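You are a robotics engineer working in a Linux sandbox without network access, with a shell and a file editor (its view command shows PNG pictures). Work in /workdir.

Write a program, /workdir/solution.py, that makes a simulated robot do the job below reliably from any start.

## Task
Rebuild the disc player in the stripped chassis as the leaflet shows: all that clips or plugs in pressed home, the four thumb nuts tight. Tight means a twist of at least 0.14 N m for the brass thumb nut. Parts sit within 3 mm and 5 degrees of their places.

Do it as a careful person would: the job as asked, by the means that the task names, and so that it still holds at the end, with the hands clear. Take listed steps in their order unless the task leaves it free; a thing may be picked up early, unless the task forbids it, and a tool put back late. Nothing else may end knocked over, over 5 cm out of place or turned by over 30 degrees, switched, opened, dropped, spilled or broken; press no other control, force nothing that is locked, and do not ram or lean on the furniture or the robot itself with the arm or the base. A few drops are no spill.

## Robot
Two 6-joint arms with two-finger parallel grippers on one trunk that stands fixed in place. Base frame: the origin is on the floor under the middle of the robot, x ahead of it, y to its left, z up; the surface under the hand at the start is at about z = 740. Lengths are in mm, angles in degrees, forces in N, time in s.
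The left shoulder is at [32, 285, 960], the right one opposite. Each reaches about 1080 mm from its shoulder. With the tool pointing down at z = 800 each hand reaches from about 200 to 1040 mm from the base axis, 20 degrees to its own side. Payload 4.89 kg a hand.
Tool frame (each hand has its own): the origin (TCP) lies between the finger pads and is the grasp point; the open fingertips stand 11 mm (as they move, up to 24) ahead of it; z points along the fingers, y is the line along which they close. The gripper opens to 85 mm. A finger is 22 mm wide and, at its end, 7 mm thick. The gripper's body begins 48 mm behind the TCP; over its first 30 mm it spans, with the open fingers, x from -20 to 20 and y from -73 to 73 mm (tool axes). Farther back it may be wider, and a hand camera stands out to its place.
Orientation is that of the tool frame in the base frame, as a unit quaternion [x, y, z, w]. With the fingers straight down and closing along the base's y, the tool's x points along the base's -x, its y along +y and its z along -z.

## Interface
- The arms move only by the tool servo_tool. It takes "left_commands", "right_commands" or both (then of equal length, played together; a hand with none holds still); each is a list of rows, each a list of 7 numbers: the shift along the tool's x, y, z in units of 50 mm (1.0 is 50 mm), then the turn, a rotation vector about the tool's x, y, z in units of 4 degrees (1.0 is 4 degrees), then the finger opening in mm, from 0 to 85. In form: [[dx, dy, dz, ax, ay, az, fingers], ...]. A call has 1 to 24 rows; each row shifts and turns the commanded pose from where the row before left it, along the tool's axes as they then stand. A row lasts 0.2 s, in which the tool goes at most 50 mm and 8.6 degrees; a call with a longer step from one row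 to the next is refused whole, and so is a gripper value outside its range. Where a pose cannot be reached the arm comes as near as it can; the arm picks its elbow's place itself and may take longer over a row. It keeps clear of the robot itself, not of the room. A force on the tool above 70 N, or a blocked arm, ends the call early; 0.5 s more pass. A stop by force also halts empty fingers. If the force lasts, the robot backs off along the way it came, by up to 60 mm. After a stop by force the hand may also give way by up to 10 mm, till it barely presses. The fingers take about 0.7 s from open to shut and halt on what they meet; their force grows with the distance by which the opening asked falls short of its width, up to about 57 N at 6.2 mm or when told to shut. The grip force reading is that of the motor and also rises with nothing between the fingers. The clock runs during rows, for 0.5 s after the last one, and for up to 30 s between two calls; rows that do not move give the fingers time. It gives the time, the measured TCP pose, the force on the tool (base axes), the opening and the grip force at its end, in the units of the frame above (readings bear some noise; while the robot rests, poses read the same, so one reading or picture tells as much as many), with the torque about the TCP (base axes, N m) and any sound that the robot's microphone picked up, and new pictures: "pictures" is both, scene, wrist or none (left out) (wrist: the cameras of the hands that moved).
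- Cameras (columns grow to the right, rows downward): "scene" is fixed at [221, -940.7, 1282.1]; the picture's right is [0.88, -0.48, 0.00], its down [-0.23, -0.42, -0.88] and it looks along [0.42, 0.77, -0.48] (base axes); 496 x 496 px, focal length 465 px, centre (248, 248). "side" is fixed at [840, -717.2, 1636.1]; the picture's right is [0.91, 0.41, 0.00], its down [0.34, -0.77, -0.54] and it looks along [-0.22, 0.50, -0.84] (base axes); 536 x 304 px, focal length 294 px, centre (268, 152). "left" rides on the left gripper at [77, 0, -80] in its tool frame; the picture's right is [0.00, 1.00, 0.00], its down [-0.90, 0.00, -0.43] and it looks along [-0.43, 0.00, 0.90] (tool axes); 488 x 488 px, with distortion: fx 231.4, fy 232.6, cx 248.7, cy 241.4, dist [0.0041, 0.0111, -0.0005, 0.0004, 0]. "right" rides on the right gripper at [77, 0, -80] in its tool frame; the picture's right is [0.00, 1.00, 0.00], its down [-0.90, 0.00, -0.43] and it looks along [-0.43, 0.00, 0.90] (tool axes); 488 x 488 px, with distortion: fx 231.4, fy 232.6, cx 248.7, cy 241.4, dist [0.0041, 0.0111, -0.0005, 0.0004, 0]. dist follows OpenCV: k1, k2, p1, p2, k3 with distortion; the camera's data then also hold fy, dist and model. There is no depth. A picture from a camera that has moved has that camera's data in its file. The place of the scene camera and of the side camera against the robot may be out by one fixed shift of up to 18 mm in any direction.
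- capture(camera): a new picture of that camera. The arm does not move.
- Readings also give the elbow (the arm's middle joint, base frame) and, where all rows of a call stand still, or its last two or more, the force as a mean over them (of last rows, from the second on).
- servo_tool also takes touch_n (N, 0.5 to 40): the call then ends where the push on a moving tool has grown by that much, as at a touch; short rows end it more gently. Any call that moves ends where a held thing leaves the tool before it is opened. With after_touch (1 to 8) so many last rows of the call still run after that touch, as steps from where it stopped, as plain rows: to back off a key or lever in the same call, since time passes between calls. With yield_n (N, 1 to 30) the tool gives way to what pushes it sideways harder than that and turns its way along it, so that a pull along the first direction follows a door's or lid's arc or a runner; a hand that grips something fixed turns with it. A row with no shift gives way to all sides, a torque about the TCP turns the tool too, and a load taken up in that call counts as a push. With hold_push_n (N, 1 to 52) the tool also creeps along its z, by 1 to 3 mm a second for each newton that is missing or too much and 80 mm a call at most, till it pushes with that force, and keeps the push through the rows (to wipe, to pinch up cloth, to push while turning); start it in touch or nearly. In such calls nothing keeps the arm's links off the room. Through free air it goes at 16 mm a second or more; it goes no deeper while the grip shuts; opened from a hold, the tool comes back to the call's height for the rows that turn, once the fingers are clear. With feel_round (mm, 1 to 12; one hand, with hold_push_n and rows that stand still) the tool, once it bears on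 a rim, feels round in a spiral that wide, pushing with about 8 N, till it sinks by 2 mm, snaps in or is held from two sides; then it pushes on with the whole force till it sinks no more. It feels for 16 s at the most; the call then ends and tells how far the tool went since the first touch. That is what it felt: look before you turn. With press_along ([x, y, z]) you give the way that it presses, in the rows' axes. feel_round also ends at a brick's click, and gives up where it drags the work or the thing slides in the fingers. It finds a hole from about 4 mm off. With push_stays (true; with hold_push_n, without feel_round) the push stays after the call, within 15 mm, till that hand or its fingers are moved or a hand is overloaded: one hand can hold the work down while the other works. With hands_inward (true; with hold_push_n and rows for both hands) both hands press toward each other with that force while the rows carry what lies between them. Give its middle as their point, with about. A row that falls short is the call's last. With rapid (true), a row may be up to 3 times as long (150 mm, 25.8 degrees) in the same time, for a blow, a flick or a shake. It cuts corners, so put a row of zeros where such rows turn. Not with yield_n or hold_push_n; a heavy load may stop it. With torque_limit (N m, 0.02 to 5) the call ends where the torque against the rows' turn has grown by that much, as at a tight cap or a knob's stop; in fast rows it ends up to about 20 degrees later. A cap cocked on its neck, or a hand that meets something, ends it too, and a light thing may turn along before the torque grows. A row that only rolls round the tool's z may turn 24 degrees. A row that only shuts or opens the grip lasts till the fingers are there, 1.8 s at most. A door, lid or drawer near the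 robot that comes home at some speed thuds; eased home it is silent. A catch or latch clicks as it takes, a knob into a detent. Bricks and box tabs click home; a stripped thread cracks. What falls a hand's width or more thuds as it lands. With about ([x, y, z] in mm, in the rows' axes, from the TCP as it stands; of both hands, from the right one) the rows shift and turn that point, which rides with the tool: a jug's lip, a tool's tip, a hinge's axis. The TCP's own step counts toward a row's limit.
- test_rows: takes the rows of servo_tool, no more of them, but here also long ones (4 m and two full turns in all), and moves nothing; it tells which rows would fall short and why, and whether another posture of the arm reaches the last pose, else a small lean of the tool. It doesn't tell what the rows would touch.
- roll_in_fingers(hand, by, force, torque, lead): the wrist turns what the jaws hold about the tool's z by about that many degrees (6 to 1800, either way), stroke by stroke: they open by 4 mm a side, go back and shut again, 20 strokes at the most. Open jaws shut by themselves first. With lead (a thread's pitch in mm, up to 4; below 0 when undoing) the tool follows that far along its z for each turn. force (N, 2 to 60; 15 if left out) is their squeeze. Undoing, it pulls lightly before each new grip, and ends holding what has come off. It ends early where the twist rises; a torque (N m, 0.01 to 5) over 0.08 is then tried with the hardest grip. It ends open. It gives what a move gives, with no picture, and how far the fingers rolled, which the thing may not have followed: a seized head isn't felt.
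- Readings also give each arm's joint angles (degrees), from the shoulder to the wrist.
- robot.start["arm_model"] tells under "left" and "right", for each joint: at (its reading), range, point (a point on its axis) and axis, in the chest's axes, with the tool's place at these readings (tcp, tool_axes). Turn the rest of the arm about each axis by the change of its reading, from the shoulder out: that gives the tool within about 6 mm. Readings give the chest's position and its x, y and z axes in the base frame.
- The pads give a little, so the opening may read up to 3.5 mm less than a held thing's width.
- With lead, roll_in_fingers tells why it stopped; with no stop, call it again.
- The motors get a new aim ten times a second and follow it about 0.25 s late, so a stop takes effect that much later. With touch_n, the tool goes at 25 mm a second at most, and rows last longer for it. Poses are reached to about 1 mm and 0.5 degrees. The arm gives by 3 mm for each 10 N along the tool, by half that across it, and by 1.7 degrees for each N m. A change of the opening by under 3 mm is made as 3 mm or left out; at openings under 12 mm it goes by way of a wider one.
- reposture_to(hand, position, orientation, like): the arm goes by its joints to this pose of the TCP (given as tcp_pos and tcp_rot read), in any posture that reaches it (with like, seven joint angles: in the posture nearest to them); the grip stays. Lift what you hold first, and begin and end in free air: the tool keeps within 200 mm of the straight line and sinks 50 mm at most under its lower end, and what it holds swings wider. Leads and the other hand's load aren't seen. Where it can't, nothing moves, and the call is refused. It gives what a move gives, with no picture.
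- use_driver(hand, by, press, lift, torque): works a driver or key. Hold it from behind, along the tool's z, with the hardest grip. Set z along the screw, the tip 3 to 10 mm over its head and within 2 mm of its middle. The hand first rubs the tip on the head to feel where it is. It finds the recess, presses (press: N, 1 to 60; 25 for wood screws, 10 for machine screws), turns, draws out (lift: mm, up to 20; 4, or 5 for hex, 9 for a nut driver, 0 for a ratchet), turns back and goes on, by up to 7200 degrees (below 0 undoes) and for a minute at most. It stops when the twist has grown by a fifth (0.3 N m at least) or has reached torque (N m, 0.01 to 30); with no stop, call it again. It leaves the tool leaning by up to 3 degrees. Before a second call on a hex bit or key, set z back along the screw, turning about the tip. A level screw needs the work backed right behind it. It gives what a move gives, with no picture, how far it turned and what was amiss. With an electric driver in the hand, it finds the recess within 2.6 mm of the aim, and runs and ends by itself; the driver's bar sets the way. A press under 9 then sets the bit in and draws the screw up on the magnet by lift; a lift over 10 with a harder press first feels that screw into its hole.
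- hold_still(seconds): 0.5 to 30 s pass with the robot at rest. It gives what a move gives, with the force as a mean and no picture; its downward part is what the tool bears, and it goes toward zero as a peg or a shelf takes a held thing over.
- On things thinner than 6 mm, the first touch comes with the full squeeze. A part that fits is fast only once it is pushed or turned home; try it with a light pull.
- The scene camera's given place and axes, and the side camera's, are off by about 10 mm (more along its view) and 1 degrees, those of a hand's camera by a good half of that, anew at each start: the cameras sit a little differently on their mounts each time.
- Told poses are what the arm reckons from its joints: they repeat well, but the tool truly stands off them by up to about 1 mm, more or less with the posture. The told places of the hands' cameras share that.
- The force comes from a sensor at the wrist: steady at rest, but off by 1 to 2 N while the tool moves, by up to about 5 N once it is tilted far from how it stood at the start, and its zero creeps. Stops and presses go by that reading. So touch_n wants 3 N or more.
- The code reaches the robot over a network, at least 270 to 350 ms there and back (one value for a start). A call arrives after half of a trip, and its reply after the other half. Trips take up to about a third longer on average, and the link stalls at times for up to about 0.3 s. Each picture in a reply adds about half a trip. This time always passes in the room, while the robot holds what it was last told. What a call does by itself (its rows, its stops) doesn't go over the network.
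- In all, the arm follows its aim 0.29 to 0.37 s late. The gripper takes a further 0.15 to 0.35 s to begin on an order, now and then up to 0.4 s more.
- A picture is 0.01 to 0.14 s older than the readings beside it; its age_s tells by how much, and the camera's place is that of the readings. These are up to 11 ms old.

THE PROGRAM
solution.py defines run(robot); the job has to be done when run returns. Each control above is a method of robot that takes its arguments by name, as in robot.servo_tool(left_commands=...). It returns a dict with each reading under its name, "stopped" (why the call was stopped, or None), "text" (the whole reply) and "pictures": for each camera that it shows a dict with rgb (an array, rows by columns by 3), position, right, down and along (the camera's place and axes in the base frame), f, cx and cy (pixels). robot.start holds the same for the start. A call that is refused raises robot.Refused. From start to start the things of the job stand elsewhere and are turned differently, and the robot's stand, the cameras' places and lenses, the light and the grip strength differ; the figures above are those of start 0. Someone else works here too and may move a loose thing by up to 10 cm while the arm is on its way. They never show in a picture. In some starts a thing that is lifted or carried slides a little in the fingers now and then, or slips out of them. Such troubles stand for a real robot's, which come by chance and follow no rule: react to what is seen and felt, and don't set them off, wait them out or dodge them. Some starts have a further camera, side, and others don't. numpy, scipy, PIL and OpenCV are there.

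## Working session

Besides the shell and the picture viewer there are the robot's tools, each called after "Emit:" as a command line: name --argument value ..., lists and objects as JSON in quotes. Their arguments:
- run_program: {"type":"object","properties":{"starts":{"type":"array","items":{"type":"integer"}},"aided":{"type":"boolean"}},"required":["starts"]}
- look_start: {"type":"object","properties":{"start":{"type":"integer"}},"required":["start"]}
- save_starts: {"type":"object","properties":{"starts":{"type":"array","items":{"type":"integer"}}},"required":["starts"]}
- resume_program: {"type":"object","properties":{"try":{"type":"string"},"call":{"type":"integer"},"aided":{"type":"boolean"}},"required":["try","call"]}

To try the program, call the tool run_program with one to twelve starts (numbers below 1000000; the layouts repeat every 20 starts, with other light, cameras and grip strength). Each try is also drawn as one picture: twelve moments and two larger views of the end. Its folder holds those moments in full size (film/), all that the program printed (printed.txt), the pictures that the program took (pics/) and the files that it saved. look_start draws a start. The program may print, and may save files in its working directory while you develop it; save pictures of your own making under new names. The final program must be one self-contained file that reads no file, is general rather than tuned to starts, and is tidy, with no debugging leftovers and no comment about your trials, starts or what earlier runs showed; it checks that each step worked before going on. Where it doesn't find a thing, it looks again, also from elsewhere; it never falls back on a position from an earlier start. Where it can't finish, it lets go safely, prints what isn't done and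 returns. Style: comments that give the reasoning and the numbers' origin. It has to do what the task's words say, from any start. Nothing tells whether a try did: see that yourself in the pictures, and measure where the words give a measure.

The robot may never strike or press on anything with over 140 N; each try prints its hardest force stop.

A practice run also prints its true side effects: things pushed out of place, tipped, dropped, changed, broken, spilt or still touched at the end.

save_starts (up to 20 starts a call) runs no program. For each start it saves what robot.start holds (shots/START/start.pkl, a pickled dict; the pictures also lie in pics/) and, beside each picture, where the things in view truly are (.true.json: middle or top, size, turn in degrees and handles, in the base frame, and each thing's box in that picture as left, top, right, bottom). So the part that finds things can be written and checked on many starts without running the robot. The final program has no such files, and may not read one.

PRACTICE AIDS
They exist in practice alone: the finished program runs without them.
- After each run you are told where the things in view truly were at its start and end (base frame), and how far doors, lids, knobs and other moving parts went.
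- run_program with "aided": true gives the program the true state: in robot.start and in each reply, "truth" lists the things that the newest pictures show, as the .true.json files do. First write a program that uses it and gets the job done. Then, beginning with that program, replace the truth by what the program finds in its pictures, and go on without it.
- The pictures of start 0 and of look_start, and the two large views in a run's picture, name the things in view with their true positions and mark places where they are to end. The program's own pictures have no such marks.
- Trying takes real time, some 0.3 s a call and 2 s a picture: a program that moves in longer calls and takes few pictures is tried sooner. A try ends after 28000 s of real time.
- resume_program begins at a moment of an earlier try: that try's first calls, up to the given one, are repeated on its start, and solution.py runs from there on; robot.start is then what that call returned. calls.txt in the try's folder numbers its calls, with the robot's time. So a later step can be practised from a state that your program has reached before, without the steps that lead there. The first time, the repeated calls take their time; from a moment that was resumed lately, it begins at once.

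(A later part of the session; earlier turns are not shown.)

```bash
cd /workdir && ls runs | tail -15 && cat dev/patch.py && wc -l src/*.py
```

```text
038_start123
038_start124
038_start125
039_start126
039_start127
039_start128
039_start129
039_start130
039_start131
039_start132
039_start133
039_start134
039_start135
039_start136
039_start137
# practice only: lets each part go once on its way, to exercise the recovery
_tr=Job.travel;DROPPED=set();RNG=[None]
def travel(self,arm,goal,jaw=None,load=None,but=(),look=False):
    RNG[0]=RNG[0] or np.random.default_rng(int(self.robot.start['pictures']['left']['rgb'].sum()) if 'rgb' in self.robot.start['pictures']['left'] else 1)
    if load and id(but[0]) not in DROPPED and RNG[0].random()<{'damper':.3,'thumb nut':.3,'front panel':1,'clamp bridge':1,'display':.8}.get(but[0].kind.name,.55):
        way=self.room.route(arm,arm.aim,goal,min(arm.opening,85),self.room.things(but),load);rows=way and arm.rows(way[:-1],0,30)
        if rows and len(rows)>4:
            DROPPED.add(id(but[0]));rows=[r for r,_ in rows[:RNG[0].integers(4,len(rows)+1)]]
            for r in rows[-2:]: r[6]=min(85,arm.opening+25)
            for c in (rows[:-24][-24:],rows[-24:]) if len(rows)<=48 else (rows[:24],):
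                if c: arm.read(self.robot.servo_tool(**{arm.side+'_commands':c},pictures='none'))
            arm.aim=arm.tool;log('DROP',but[0].kind.name,r1(apply(inverse(self.room.frame),arm.tool[:3,3])))
            arm.move([],min(85,arm.opening+10),rest=3);arm.move([],0,rest=1);raise Lost('dropped on purpose')
    return _tr(self,arm,goal,jaw,load,but,look)
Job.travel=travel
_co2=Job.carry_out;FAILS=[]
def co2(self,step):
    try: _co2(self,step)
    except Exception:
        log('STEP FAILED',step.name,traceback.format_exc());FAILS.append(step)
        for c in('left','right','scene'): self.robot.capture(camera=c)
        log('TRUTH',[(t['name'],r1(apply(inverse(self.room.frame),t['centre']))) for t in self.robot.last if t['name']==TN[step.name] and 'centre' in t])
        if len(FAILS)>2 or step.name in('decoder board','mains board','damper','drive'): raise
        self.leave()
Job.carry_out=co2
   259 src/a_geometry.py
   144 src/b_models.py
   210 src/bb_kinds.py
   301 src/c_vision.py
   368 src/d_search.py
   176 src/e_arm.py
   127 src/f_workplace.py
   176 src/g_looking.py
   298 src/h_handling.py
   209 src/i_fitting.py
   153 src/j_job.py
  2421 total
```

```bash
cd /workdir && cat src/h_handling.py
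```

```text
# ---------------------------------------------------------------------------------------------
# Taking parts up and putting them down
# ---------------------------------------------------------------------------------------------

STEEPEST = -np.cos(np.radians(62))  # the tool leans no farther from straight down
ACROSS = 240  # farther over the robot's middle, an arm would meet the other one


@dataclass(eq=False)
class Goal:
    place: np.ndarray
    cost: float
    kind: str  # "seat", "holder", "mat" or "drag"


@dataclass(eq=False)
class Plan:
    cost: float
    part: Part
    arm: Arm
    grip: Grip
    start: np.ndarray  # the part's pose, as the twin or spin that the grip is meant for
    opening: float  # of the fingers as they come down
    goal: Goal
    hold: object = None  # the part's pose in the tool, while it is held

    @property
    def tool(self):
        """The tool's pose as it takes the part."""
        return self.start @ self.grip.tool


def cheapest(plans):
    return min(filter(None, plans), key=lambda plan: plan.cost, default=None)


def back(tool, distance):
    return tool @ shift(0, 0, -distance)


class Handling(Looking):
    def strain(self, arm, tool):
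        """A cost for the arm's posture: a turned wrist, a stretched elbow, a reach across."""
        joints = arm.joints(tool)
        if joints is None or arm.joints(back(tool, 45)) is None or arm.sign * tool[1, 3] < -ACROSS:
            return np.inf
        across_middle = -arm.sign * apply(inverse(self.room.frame), tool[:3, 3])[1]
        return ((joints[5] / 130) ** 2 + (max(0, 45 - joints[2]) / 25) ** 2
                + max(0, across_middle - 60) / 60 + (angle(tool[:3, 2], -Z) / 50) ** 2)

    def clears_ground(self, tool, opening):
        """The fingertips may brush the ground, but must miss the mat's edge."""
        return gap(moved(tool, 1.7 * Z), opening, [(GROUND, self.room.frame)], 1) >= 1

    def room_to_open(self, arm, tool, width, things, slacks=(6, 4, 2.5, 1.5)):
        """The best opening for fingers that come to or leave this pose, and a cost for how
        tight it is there; each slack is a gap between a pad and the part."""
        best = np.inf, None
        if (not all(self.room.reaches(arm, back(tool, distance)) for distance in (30, 0))
                or gap(tool, width, things[1:], 0) < -1):
            return best
        for slack in slacks:
            opening = min(width + 2 * slack, 85)
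            least = 4 if self.clears_ground(tool, opening) else 0
            for distance in (0, 12, 30):
                if least > 0:
                    least = gap(back(tool, distance), opening, things[1:], least)
            if least > 0:
                best = min(best, (2 / (least + 0.5) + 2 / slack - 0.7, opening))
            if least >= 4:
                break
        return best

    def ways(self, part, goals, shunned, shallower):
        """Every arm, grip and start with which a part might be taken to the goals if nothing were
        in the way, as (least cost in all, cost of taking, arm, grip, start, goals with costs)."""
        starts = part.kind.spun(part.place, 7.5 if shallower else 15, self.room.frame[:3, 0])
        for grip in part.kind.grips:
            grip = replace(grip, tool=back(grip.tool, shallower))
            wanted = [goal for goal in goals if (grip.seats or goal.kind != "seat")
                      and (goal.place @ grip.tool)[2, 2] < STEEPEST]
            if not wanted or shallower > grip.spare:
                continue
            takes = [(start, tool) for start, tool in zip(starts, starts @ grip.tool)
                     if tool[2, 2] < STEEPEST
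                     and all(self.clears_ground(tool, grip.width + more) for more in (0, 3))]
            for arm in self.arms.values() if takes else ():
                ends = sorted(((goal.cost + self.strain(arm, goal.place @ grip.tool), goal)
                               for goal in wanted), key=first)
                for start, tool in takes:
                    failures = sum(apart(tool, each)[1] < 20 for each in shunned)
                    cost = self.strain(arm, tool) + grip.cost + 2 * failures
                    yield cost + ends[0][0], cost, arm, grip, start, ends

    def plan(self, part, goals, shunned=(), shallower=0):
        """The cheapest way to take a part up and let it go at one of the goals, or None.
        Tool poses like the shunned ones have failed before, and cost more."""
        things, best, least = self.room.things(but=[part]), None, np.inf

        @functools.cache
        def leaving(arm, grip, goal):
            tool = moved(goal.place @ grip.tool, grip.short * Z)
            return self.room_to_open(arm, tool, grip.width, things, (2,))[0]

        for way in sorted(self.ways(part, goals, shunned, shallower), key=first):
            bound, cost, arm, grip, start, ends = way
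            if bound >= least:
                break
            tight, opening = self.room_to_open(arm, start @ grip.tool, grip.width, things)
            for end, goal in ends:
                if cost + tight + end >= least:
                    break
                total = cost + tight + end + leaving(arm, grip, goal)
                if total < least:
                    best, least = Plan(total, part, arm, grip, start, opening, goal), total
        return best

    def resting_places(self, part, rank=0):
        """Goals for a part that cannot go from where it lies to its seat: upright, which for
        the tuner is in its holder, or failing that any way up on a free piece of the mat."""
        kind, goals = part.kind, []
        if kind.solid is TUNER:
            holder = self.room.frame @ TUNER_HOLDER
            goals += [Goal(place, 0, "holder") for place in (holder, holder @ HALF_TURN)]
        for side, (k, (rest, _)) in itertools.product(self.arms, enumerate(kind.rests)):
            if k or kind.solid not in (TUNER, DISPLAY):  # these two cannot stand by themselves
                lying = rest @ pose(-kind.solid.centre)
                lying = moved(lying, -Z * kind.solid.bottom(lying))
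                spot = pose(self.room.free_spot(side, [part], rank))
                goals += [Goal(spot @ turn(Z, yaw) @ each, 6 if k else 0, "mat")
                          for yaw in range(0, 360, 30)
                          for each in (kind.spun(lying, 90) if k else [lying])]
        return goals

    def tips_on(self, part, things):
        """The arms and tool poses with which the tips of the shut fingers can rest on a part."""
        solid, lying = part.kind.solid, part.place
        middle, top = apply(lying, solid.centre), apply(lying, solid.creases(1)[0])[:, 2].max()
        lengthwise = lying[:3, solid.size.argmax()] * solid.size.max()
        found = []
        for aside, share, yaw in itertools.product((0, -7, 7), (0, -0.25, 0.25), range(0, 360, 15)):
            x, y, _ = middle + share * lengthwise
            tool = shift(x, y, top + fingertip(0)) @ turn(Z, yaw) @ DOWN @ shift(aside, 0, 0)
            found += [(arm, tool) for arm in self.arms.values()
                      if self.strain(arm, tool) < 4 and self.room.free(arm, tool, 0, things, 1.5)]
        return found

    def plan_drag(self, part):
        """For a part that no grip suits: a plan to drag it under the tips of the shut fingers to
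        where it can be gripped, or at least has more room. None if there is none."""
        solid, lying, things = part.kind.solid, part.place, self.room.things(but=[part])
        touches, goals = self.tips_on(part, things), self.resting_places(part)

        def room(way, things, limit):
            lifted = solid, moved(lying, way + 2 * Z)  # or the ground under it would count
            return min(clearance(lifted, thing, limit) for thing in things)

        def follows(arm, tool, ways):
            return all(self.room.free(arm, moved(tool, way), 0, things, 1) for way in ways)

        plans, far_fetched = [], 100
        for length, heading in itertools.product((30, 70, 120), range(0, 360, 30)):
            if not heading and any(plan.cost < far_fetched for plan in plans):
                break
            ways = [each * turn(Z, heading)[:3, 0] for each in np.linspace(6, length, length // 10)]
            if min(room(way, things, 0) for way in ways) < room(0, things, 0) - 0.3:
                continue
            arm, tool = next((each for each in touches if follows(*each, ways)), (None, None))
            goal = Goal(moved(lying, ways[-1]), 0, "drag")
            with part.supposed_at(goal.place):
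                onward = arm and self.plan(part, goals)
            gain = room(ways[-1], things[1:], 40) - room(0, things[1:], 40)
            if onward or (arm and gain > 3):
                cost = onward.cost if onward else 2 * far_fetched - gain
                plans.append(Plan(cost, part, arm, Grip(inverse(lying) @ tool), lying, 0, goal))
        return cheapest(plans)

    def drag(self, plan):
        """Presses with 4 N: the rubber tips then grip a part better than the bench does."""
        arm, way = plan.arm, (plan.goal.place - plan.start)[:3, 3] * (1, 1, 0)
        self.travel(arm, moved(plan.tool, 12 * Z), 0)
        arm.lower(15, 3)
        arm.move([moved(arm.aim, way)], stride=2, hold_push_n=4)
        arm.move([moved(arm.aim, 25 * Z)], stride=5)
        plan.part.place = None
        self.look_round([plan.part], plan.start[:3, 3] + way / 2)

    def close_views(self, arm, tool):
        """Two views of a grip's place, taken with the hand turned as for the grip: the arm's own
        errors are then the same in the pictures as in the grip."""
        views = []
        for offsets in ([(-60, 0, -55), (0, 55, -50), (0, -55, -50), (-30, 0, -70), (0, 0, -80)],
                        [(0, 0, -30), (0, 0, -40)]):
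            for jaw, offset in itertools.product((85, 45), offsets):
                if self.can_go(arm, tool @ pose(offset), jaw, 5):
                    self.travel(arm, tool @ pose(offset), jaw, look=True)
                    views.append(arm.view())
                    break
        if not views:
            raise Trouble("there is no place to look from")
        return views

    def close_look(self, plan):
        """Measures the part's pose from near by. Tells whether the plan still suits it."""
        part, kind, solid = plan.part, plan.part.kind, plan.part.kind.solid
        things, lean = self.room.things(but=[part]), min(4, 150 / solid.extent)
        others, views, guesses, tries = things[1:], [], kind.mistakes(part.place), []
        if solid is PANEL:  # from over its middle, neither its face nor its ends show
            views = self.overview(plan.arm, part.place)
            guesses = [by_its_buttons(part.place, views, others)]
        views += self.close_views(plan.arm, plan.tool)
        for k, place in enumerate(guesses):
            for reach in (12, 5):
                freedom = leeway(upright_at(solid, place), (1.5, 1.5, 1), [lean] * 3)
                place, worth = fit(solid, place, views, freedom, others, reach)
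            score = worth + 0.3 * likeness(solid, place, views, others) - 0.04 * bool(k)
            tries.append((score, worth, place))
        score, worth, place = max(tries, key=first)
        # The last view must show it by itself: it may have been moved since the first.
        if score < 0.3 or fit(solid, place, views[-1:], freedom / 10, others, 4)[1] < 0.17:
            self.room.note_miss(part)
            raise Lost("it is not where it was")
        if solid is NUT:
            place = by_its_hole(place, views)
        # Two views give a small part's height and lean less well than the surface under it does.
        # Laid flat, a fit loses up to 0.07 of its worth; over 0.12 if the part really leans.
        flat = kind.settled(place, self.room.frame[2, 3])
        if flat is not None:
            freedom = leeway(upright_at(solid, flat), (1, 1, 0.15), (0.05, 0.05, lean))
            flat, flat_worth = fit(solid, flat, views, freedom, others, 6)
            place = flat if flat_worth > worth - 0.09 else place
        distance, degrees = kind.apart(place, part.place)
        part.place, plan.start = place, kind.nearest(place, plan.start)
        if distance > 1:
            _, plan.opening = self.room_to_open(plan.arm, plan.tool, plan.grip.width, things)
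        return distance < 4 and degrees < 10 and plan.opening is not None

    def take(self, plan):
        """Comes down on the part, shuts the fingers and lifts it."""
        arm, grip, tool = plan.arm, plan.grip, plan.tool
        arm.move([back(tool, 25)], plan.opening, rest=2)
        if not arm.move([tool], stride=5, touch_n=6) and apart(arm.tool, tool)[0] > 2.5:
            raise Lost("the fingers met something")
        arm.settle(tool, (1.2, 1.2, 0.7))
        hold = inverse(arm.tool) @ plan.start
        arm.move([], 0, rest=3)
        # The pads give by up to 3.5 mm, and a damper by 3 mm more.
        if not max(grip.width - 6.5, 1.5) < arm.opening < grip.width + 1.5:
            arm.move([], plan.opening, rest=1)
            raise Lost("the fingers did not close on it")
        if not arm.move([moved(arm.aim, 20 * Z)], stride=5, touch_n=25):
            arm.lower(20)
            arm.move([], plan.opening, rest=1)
            raise Lost("it does not come free")
        plan.hold = shift(0, -(hold @ grip.tool)[1, 3], 0) @ hold  # the pads have centred it

    def see_held(self, plan, view):
        """Corrects the held part's pose in the tool by a picture. It may sit as it was gripped,
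        have sagged and turned between the pads, have slid any way between them or, if held by
        a boss, have rolled. One view tells little, so a wider guess has to fit clearly better."""
        solid, place, tries = plan.part.kind.solid, view.tool @ plan.hold, []
        pinch = inverse(plan.hold) @ shift(0, 0, fingertip(plan.arm.opening) - 5)
        sag = leeway(pinch, (0.15, 0.15, 0.15), (0.1, 3, 0.5))
        sag[:3, 2] = 3 * place[2, :3]
        guesses = [(leeway(pinch, (0.15, 0.15, 0.15), (0.1, 0.3, 0.5)), 6, 0), (sag, 24, 0.05),
                   (leeway(pinch, (2, 0.2, 3), (0.2, 5, 0.7)), 28, 0.11)]
        if solid in (BRIDGE, DRIVE, DECODER):
            guesses.append((leeway(pinch, (1, 0.2, 2), (0.5, 1, 3)), 28, 0.08))
        for freedom, reach, doubt in guesses:
            found, worth = fit(solid, place, [view], freedom, (), reach)
            before, after = (len(view.edges(solid, each, (), 1)) + 1 for each in (place, found))
            worth *= min(after / before, 1) ** 0.5  # turning faint edges out of sight is no merit
            # A squeezed damper fits no guess well, so the bar is lower where the first fits badly.
            if not doubt or worth > min(0.33, 2 * tries[0][0] + 0.1):
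                tries.append((worth - doubt, found))
        plan.hold = inverse(view.tool) @ max(tries, key=first)[1]

    def bring_over(self, plan, place, height):
        """Carries the part to a height over a pose. Returns a view from there."""
        self.travel(plan.arm, moved(place, height * Z) @ inverse(plan.hold),
                    load=(plan.part.kind.solid, plan.hold), but=[plan.part], look=True)
        view = plan.arm.view()
        self.see_held(plan, view)
        return view

    def put_down(self, plan, place, short):
        """Sets the part down at a pose; the fingers may meet the ground short of it."""
        arm = plan.arm
        self.bring_over(plan, place, short + 30)
        arm.move([moved(place, (short + 12) * Z) @ inverse(plan.hold)], stride=5, touch_n=6)
        arm.lower(18, 4)
        plan.part.place = place
        self.let_go(plan)

    def let_go(self, plan):
        plan.arm.move([], plan.grip.width + 4.5, rest=2)
        plan.hold = None
        plan.arm.move([back(plan.arm.aim, 30)], stride=10, look=True)
```

```bash
cd /workdir && cat src/i_fitting.py src/j_job.py
```

```text
# ---------------------------------------------------------------------------------------------
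# Putting parts in
# ---------------------------------------------------------------------------------------------

TIGHT = 0.2  # N m: the task's 0.14 and a margin for the wrist sensor's noise
PITCH = 0.8  # the studs are M5


class Fitting(Handling):
    def carrier(self, step):
        return next((part for part in self.room.parts if part.kind.name == step.carrier), None)

    def seat(self, step):
        carrier = self.carrier(step)
        return (carrier.place if carrier else self.room.chassis) @ pose(step.seat)

    def see_seat(self, step, views, others):
        """Corrects the poses of the chassis and of the part's carrier by views of the seat."""
        room, carrier = self.room, self.carrier(step)
        things = [each for each in others if each[0] not in (GROUND, CHASSIS)]
        for shifts, turns, reach in (((1, 1, 0.3), 0.2, 8), ((5, 5, 0.3), 1, 24)):
            freedom = leeway(LEVEL, shifts, (0.02, 0.02, turns))
            place, worth = fit(CHASSIS, room.chassis, views, freedom, things, reach)
            if worth > 0.3:
                break
        else:
            raise Trouble("the chassis is not where it was")
        room.move_chassis(place)
        if carrier:
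            solid, freedom = carrier.kind.solid, leeway(LEVEL, (0.5, 0.5, 0.3), (0.02, 0.02, 0.15))
            things = [each for each in others if each[0] not in (GROUND, solid)]
            carrier.place, _ = fit(solid, carrier.place, views, freedom, things, 6)

    def blind(self, plan):
        """Whether the hand's own view of the seat would mislead: from over the panel it shows
        only the far wall, and from a leaning tool it is too flat to tell distances."""
        return plan.part.kind.solid is PANEL or angle(plan.arm.tool[:3, 2], -Z) > 30

    def line_up(self, step, plan):
        """Brings a held part just over its seat or holder. Returns the tool's pose for having the
        part right in it."""
        arm, kind, goal = plan.arm, plan.part.kind, plan.goal
        view = self.bring_over(plan, goal.place, kind.entry + 14)
        if goal.kind == "seat":
            if not self.blind(plan):
                held = kind.solid, view.tool @ plan.hold
                self.see_seat(step, [view], self.room.things(but=[plan.part]) + [held])
            goal.place = kind.nearest(self.seat(step), goal.place)
        seated = kind.nearest(goal.place, arm.tool @ plan.hold) @ inverse(plan.hold)
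        over = moved(seated, Z * (kind.entry + 2.5))
        arm.move([over], stride=5, touch_n=6)
        arm.settle(over, (0.4, 0.4, 1.5))
        return seated

    def find_wall(self, arm, seat, hold):
        """The panel has 0.6 mm to spare at either end, and pivots in the fingers if one lands on
        a side wall. So one end is dipped between the walls (44 mm high, their ribs 30) and slid
        along until it meets its own; then the other end follows. Returns the seat as felt."""
        end, along = shift(0, PANEL.size[1] / 2, 0), seat[:3, 1]
        tipped = seat @ shift(0, 0, 37) @ end @ turn(X, -2.5) @ inverse(end) @ inverse(hold)
        inside = moved(tipped, -5 * along)
        arm.move([moved(inside, 11 * Z), inside], stride=3, touch_n=5)
        if arm.move([moved(tipped, 6 * along)], stride=0.7, touch_n=4):
            raise Trouble("the side wall was not felt")
        seat = moved(seat, along * (along @ (arm.tool - tipped)[:3, 3]))
        arm.move([seat @ shift(0, 0.2, 37) @ inverse(hold)], stride=2)
        arm.settle(seat @ shift(0, -0.6, 36) @ inverse(hold), (0.4, 0.4, 2), yaw=0.12)
        return seat @ shift(0, -0.6, 0)

    def sink(self, arm, seated, entry, rest, end, force):
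        """Lowers a held part toward end over its seat. Where it sticks it gets a push, and then
        feels round for the way in. Tells whether it got down to about rest over its seat, or so
        near that a slide in the fingers may be the cause: feeling on would drag the chassis."""
        mark, idle, near = np.inf, 0, rest + np.clip(entry / 2 - rest, 2, 6)
        for action in itertools.islice(itertools.cycle("lpf"), 15):
            if action == "l":
                arm.lower(arm.tool[2, 3] - seated[2, 3] - end)
            elif action == "p" or not idle:
                arm.push(force)
            else:
                arm.push(force, feel_round=3)
            height = arm.tool[2, 3] - seated[2, 3]
            mark, idle = (height, 0) if height < mark - 2 else (mark, idle + 1)
            if height < rest + 2 or (height < near and idle) or idle > 5:
                break
        return height < near

    def insert(self, step, plan):
        """Takes the held part down to its clips, its thread or its seat. Returns the tool's pose
        with the part right home."""
        arm, kind, short = plan.arm, plan.part.kind, plan.grip.short
        force = 20 if kind.solid is FUSE else 10  # it would roll off its clips if only laid on them
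        for _ in range(2):
            seated = self.line_up(step, plan)
            # Fingers that cannot follow stop at the same height however deep they hold the part.
            deeper = max(0, (seated @ plan.hold @ plan.grip.tool - seated)[2, 3])
            rest = max(short and short + deeper, kind.catch * (plan.goal.kind == "seat"))
            if kind.solid is PANEL:  # once well between its ribs, it is safe to let go
                seat = self.find_wall(arm, seated @ plan.hold, plan.hold)
                seated, rest = seat @ inverse(plan.hold), 5
            if self.sink(arm, seated, kind.entry, rest, short - 2 if short else -4, force):
                # Feeling round may have dragged the loose chassis along.
                drag = (arm.tool - seated)[:3, 3] * (1, 1, 0)
                if plan.goal.kind == "seat" and np.linalg.norm(drag) > 2.5:
                    self.room.move_chassis(moved(self.room.chassis, drag))
                    return moved(seated, drag)
                return seated
            rise = seated[2, 3] + kind.entry + 14 - arm.tool[2, 3]
            arm.move([moved(arm.aim, rise * Z)], stride=8)
        raise Trouble("it does not go in")

    def press(self, arm, forces, lowest):
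        """Raises the push step by step until a clip snaps: the jolt that follows is about twice
        the push. Gives up where the tool sinks below lowest, as when the fingers slide."""
        snaps = arm.snaps
        for force in forces:
            arm.push(force)
            if arm.snaps > snaps or arm.tool[2, 3] < lowest or arm.reply["stopped"]:
                break

    def press_top(self, arm, part, forces):
        """Presses on a part with the tips of the shut fingers, then draws back to look."""
        things = self.room.things(but=[part])
        tools = [part.place @ grip.tool for grip in grips(*part.kind.top, 0)]
        tool = min(tools, key=lambda each: (self.strain(arm, each) + apart(each, arm.aim)[1] / 90
                                            - gap(each, 0, things, 2)))
        over = moved(tool, Z * (part.kind.catch + 7))
        self.travel(arm, moved(over, 12 * Z), 0)
        arm.move([over], stride=5, touch_n=5)
        arm.settle(over, (0.8, 0.8, 2))
        if not arm.lower(part.kind.catch + 10):
            raise Lost("it is not felt at its seat")
        self.press(arm, forces, tool[2, 3] - 2)
        arm.move([moved(arm.aim, (10 + 0.45 * arm.force[2]) * Z)])  # the arm first unbends
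        arm.move([moved(arm.aim, 20 * Z)], 50, rest=1, look=True)

    def see_seated(self, step, plan, up):
        """How far over its seat the camera now shows a part, which may be as much as up."""
        part, solid = plan.part, plan.part.kind.solid
        edge_on = self.blind(plan) or solid is DISPLAY
        views = self.overview(plan.arm, part.place) if edge_on else [plan.arm.view()]
        with contextlib.suppress(Trouble):
            self.see_seat(step, views, self.room.things())
            part.place = part.kind.nearest(self.seat(step), part.place)
        lean, others = min(2, 60 / solid.extent), self.room.things(but=[part])[1:]
        freedom = leeway(upright_at(solid, part.place), (0.5, 0.5, 1.5), [lean] * 3)
        place, worth = max((fit(solid, moved(part.place, height * Z), views, freedom, others, 8)
                            for height in np.arange(0, up + 1, 3.0)), key=second)
        # The display and the switch are thin enough to slip down beside their guides.
        for aside in (-6 * X, 6 * X) if solid in (DISPLAY, SWITCH) else ():
            freedom = leeway(pose(solid.centre), (0.7, 0.7, 0.3), (0.3, 4, 1))
            beside, worth_beside = fit(solid, part.place @ pose(aside), views, freedom, others)
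            if worth_beside > worth + 0.03:
                part.place = beside
                raise Lost("it stands beside its seat")
        if worth < 0.18:  # a black part against the dark notch still gets 0.25
            raise Lost("it does not show at its seat")
        return (apply(place, solid.centre) - apply(part.place, solid.centre))[2]

    def screw_on(self, plan, seated):
        """Runs a nut down its stud, some six turns. It is tight when a further try at the full
        twist hardly turns it."""
        arm = plan.arm
        arm.roll(450, TIGHT, PITCH)
        plan.hold = None
        for _ in range(7):
            # Once the thread has taken, the fingers stay at one height and let the nut sink
            # between them. They creep as they roll, so they are set back each time.
            upright = swing(arm.tool[:3, 2], -Z) @ arm.tool
            level = pose(seated[:3, 3] + plan.grip.short * Z, upright[:3, :3])
            if arm.opening < plan.grip.width:
                arm.move([], plan.grip.width + 9, rest=2)
            arm.move([level], stride=2, touch_n=5)
            arm.settle(level, (0.8, 0.8, 0.7))
            tight, degrees = arm.roll(900, TIGHT, PITCH / 100)  # with no lead, no stop is told
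            if degrees < 15:
                break
        arm.move([back(arm.aim, 30)], stride=10, look=True)
        return tight

    def put_in(self, step, plan):
        """Seats the held part, and presses or screws it home. What clips in is home when it has
        been heard to snap; the rest when it shows at the height of its seat."""
        arm, part, kind = plan.arm, plan.part, plan.part.kind
        short, snaps = plan.grip.short, arm.snaps
        seated = self.insert(step, plan)
        part.place = seated @ plan.hold
        if kind.solid is NUT:
            tight = self.screw_on(plan, seated)
            part.home = self.see_seated(step, plan, kind.catch) < 2.5 and tight
            if not part.home:
                raise Stuck("it did not come tight on its seat")
            return
        if not short and arm.snaps == snaps:
            # Over about 40 N the fingers slide; what merely drops in gets one light push.
            self.press(arm, range(10, 35, 6) if kind.catch else [10], seated[2, 3] - 1.5)
        self.let_go(plan)
        # Push fits take up to 45 N; what was pressed in the grip goes on from where that ended.
        forces = range(8 if short else 28, 53, 4) if kind.catch else [10, 20]
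        for presses_left in range(5 if kind.top else 0, -1, -1):
            highest = max(kind.catch or 6, short)
            height = 0 if arm.snaps > snaps else self.see_seated(step, plan, highest)
            part.home = arm.snaps > snaps if kind.catch else height < 2.5
            if part.home:
                return
            if presses_left:
                self.press_top(arm, part, forces)
        part.place = moved(part.place, height * Z)
        raise Trouble("it did not go home")
# ---------------------------------------------------------------------------------------------
# The job
# ---------------------------------------------------------------------------------------------

class Job(Fitting):
    plan_in_hand = None

    def loose(self, step):
        return [part for part in self.room.parts if part.kind.name == step.name and not part.home]

    def choose(self, step, shunned):
        """The best next move for a step: a part of its kind to the seat, or else to a place
        from which it can get there. Shallower grips and dragging are the last resorts."""
        kind = KINDS[step.name]
        loose = [part for part in self.loose(step) if part.place is not None]
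        seats = [Goal(place, 0, "seat") for place in kind.spun(self.seat(step), 30)
                 if kind.solid is not FUSE or place[2, 2] > 0.99]
        plans = [self.plan(part, seats, shunned) for part in loose]
        for shallower, rank in itertools.product((0, 0.7, 1.5, 3), range(3)):
            for part in () if any(plans) else loose:
                goals = self.resting_places(part, rank)
                plans.append(self.way_round(part, goals, seats, shunned, shallower))
        return cheapest(plans) or cheapest(map(self.plan_drag, loose))

    def way_round(self, part, goals, seats, *conditions):
        """The best move to one of these resting places from which the part can go on to its
        seat, at once or by way of a better resting place. None if there is none."""
        while plan := self.plan(part, goals, *conditions):
            goal = plan.goal
            better = [each for each in goals if each.cost < goal.cost]
            with part.supposed_at(goal.place):
                if self.plan(part, seats) or self.way_round(part, better, seats):
                    break
            goals = [each for each in goals if max(part.kind.apart(each.place, goal.place)) > 1]
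        return plan

    def move_part(self, step, plan):
        if plan.goal.kind == "drag":
            return self.drag(plan)
        self.take(plan)
        if plan.goal.kind == "mat":
            self.put_down(plan, plan.goal.place, plan.grip.short)
        elif plan.goal.kind == "holder":
            plan.part.place = self.insert(step, plan) @ plan.hold
            self.let_go(plan)
        else:
            self.put_in(step, plan)

    def put_back(self, plan):
        """Sets a held part down where it was taken, or else on a free piece of the mat."""
        solid = plan.part.kind.solid
        spot = self.room.free_spot(plan.arm.sign, but=[plan.part])
        foot = *apply(plan.start, solid.centre)[:2], solid.bottom(plan.start)
        for place in (plan.start, moved(plan.start, spot - foot)):
            try:
                return self.put_down(plan, place, 0)
            except Lost:
                raise
            except Trouble:
                self.draw_back(plan.arm)
        raise Stuck("it cannot be set down")

    def recover(self, plan, lost):
        """Frees the hand after a failed move, and sees where the part and the chassis are now."""
        arm, part, carried = plan.arm, plan.part, plan.hold is not None
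        if carried and lost:
            arm.move([], rest=4)  # fingers that have lost their hold need this long to shut
        if carried and arm.opening > 1.5:
            with contextlib.suppress(Lost):
                self.draw_back(arm)
                self.put_back(plan)
            lost = plan.hold is not None
        spot = (arm.tool if plan.hold is not None or part.place is None else part.place)[:3, 3]
        plan.hold = None
        self.draw_back(arm)
        with contextlib.suppress(Trouble):
            if lost:
                hints, part.place = [] if part.place is None else [part.place], None
                self.look_round([part], spot, hints)
            elif carried:
                self.see_chassis(arm)

    def draw_back(self, arm):
        """Takes the hand out of any tight place, by the way it came."""
        if arm is self.active and arm.tool[2, 3] < self.room.frame[2, 3] + 110:
            arm.move([back(arm.aim, 30)], stride=5, touch_n=20)

    def look_anew(self, step, heights):
        """With no move in sight: seeks the step's parts all over, from the next of the heights."""
        if not heights:
            raise Stuck("it was not found, or cannot be taken as it lies")
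        for part in self.loose(step):
            part.place = None
        self.look_again(self.loose(step), heights.pop(0))

    def attempt(self, step, plan):
        """Has a close look at the plan's part, and moves it if the plan still suits."""
        part, kind = plan.part, plan.part.kind
        if kind.solid is PANEL:  # its far ends need the chassis's yaw to 0.2 degrees
            self.see_chassis(plan.arm)
        suits = self.close_look(plan)
        part.home = not kind.catch and max(kind.apart(part.place, self.seat(step))) < 2.5
        if suits and not part.home:
            self.move_part(step, plan)

    def carry_out(self, step):
        """Tries a step until it is done. Turning a part over may take three moves by itself."""
        shunned, heights = [], [170, 260]
        for _ in range(14):
            plan = self.plan_in_hand = self.choose(step, shunned)
            try:
                if plan:
                    self.attempt(step, plan)
                else:
                    self.look_anew(step, heights)
            except Trouble as trouble:
                print(f"{step.name}: {trouble}")
                if plan:
                    shunned.append(plan.tool)
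                    self.recover(plan, isinstance(trouble, Lost))
            if plan and plan.part.home:
                return
        raise Stuck("it failed too often")

    def work(self):
        self.survey()
        self.look_again(self.room.parts, 170)
        for step in STEPS:
            self.carry_out(step)

    def leave(self):
        """Sets down whatever is still held, and takes the hands away."""
        plan, arm = self.plan_in_hand, self.active
        if plan and plan.hold is not None:
            with contextlib.suppress(Trouble):
                arm.lower(max(arm.tool[2, 3] - BENCH, 1), 4)
            self.let_go(plan)
        if arm:
            try:
                self.park(arm)
            except Trouble:
                arm.move([moved(arm.aim, 100 * Z)], stride=5, touch_n=15)


def run(robot):
    job = Job(robot)
    for stage in (job.work, job.leave):
        try:
            stage()
        except Exception as reason:  # whatever it is, the hand has to let go and the end be told
            print(f"Gave up: {reason}.")
    left = [part.kind.name for part in job.room.parts if not part.home]
    print("Not done: " + ", ".join(left) if left else "The player is rebuilt.")
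```

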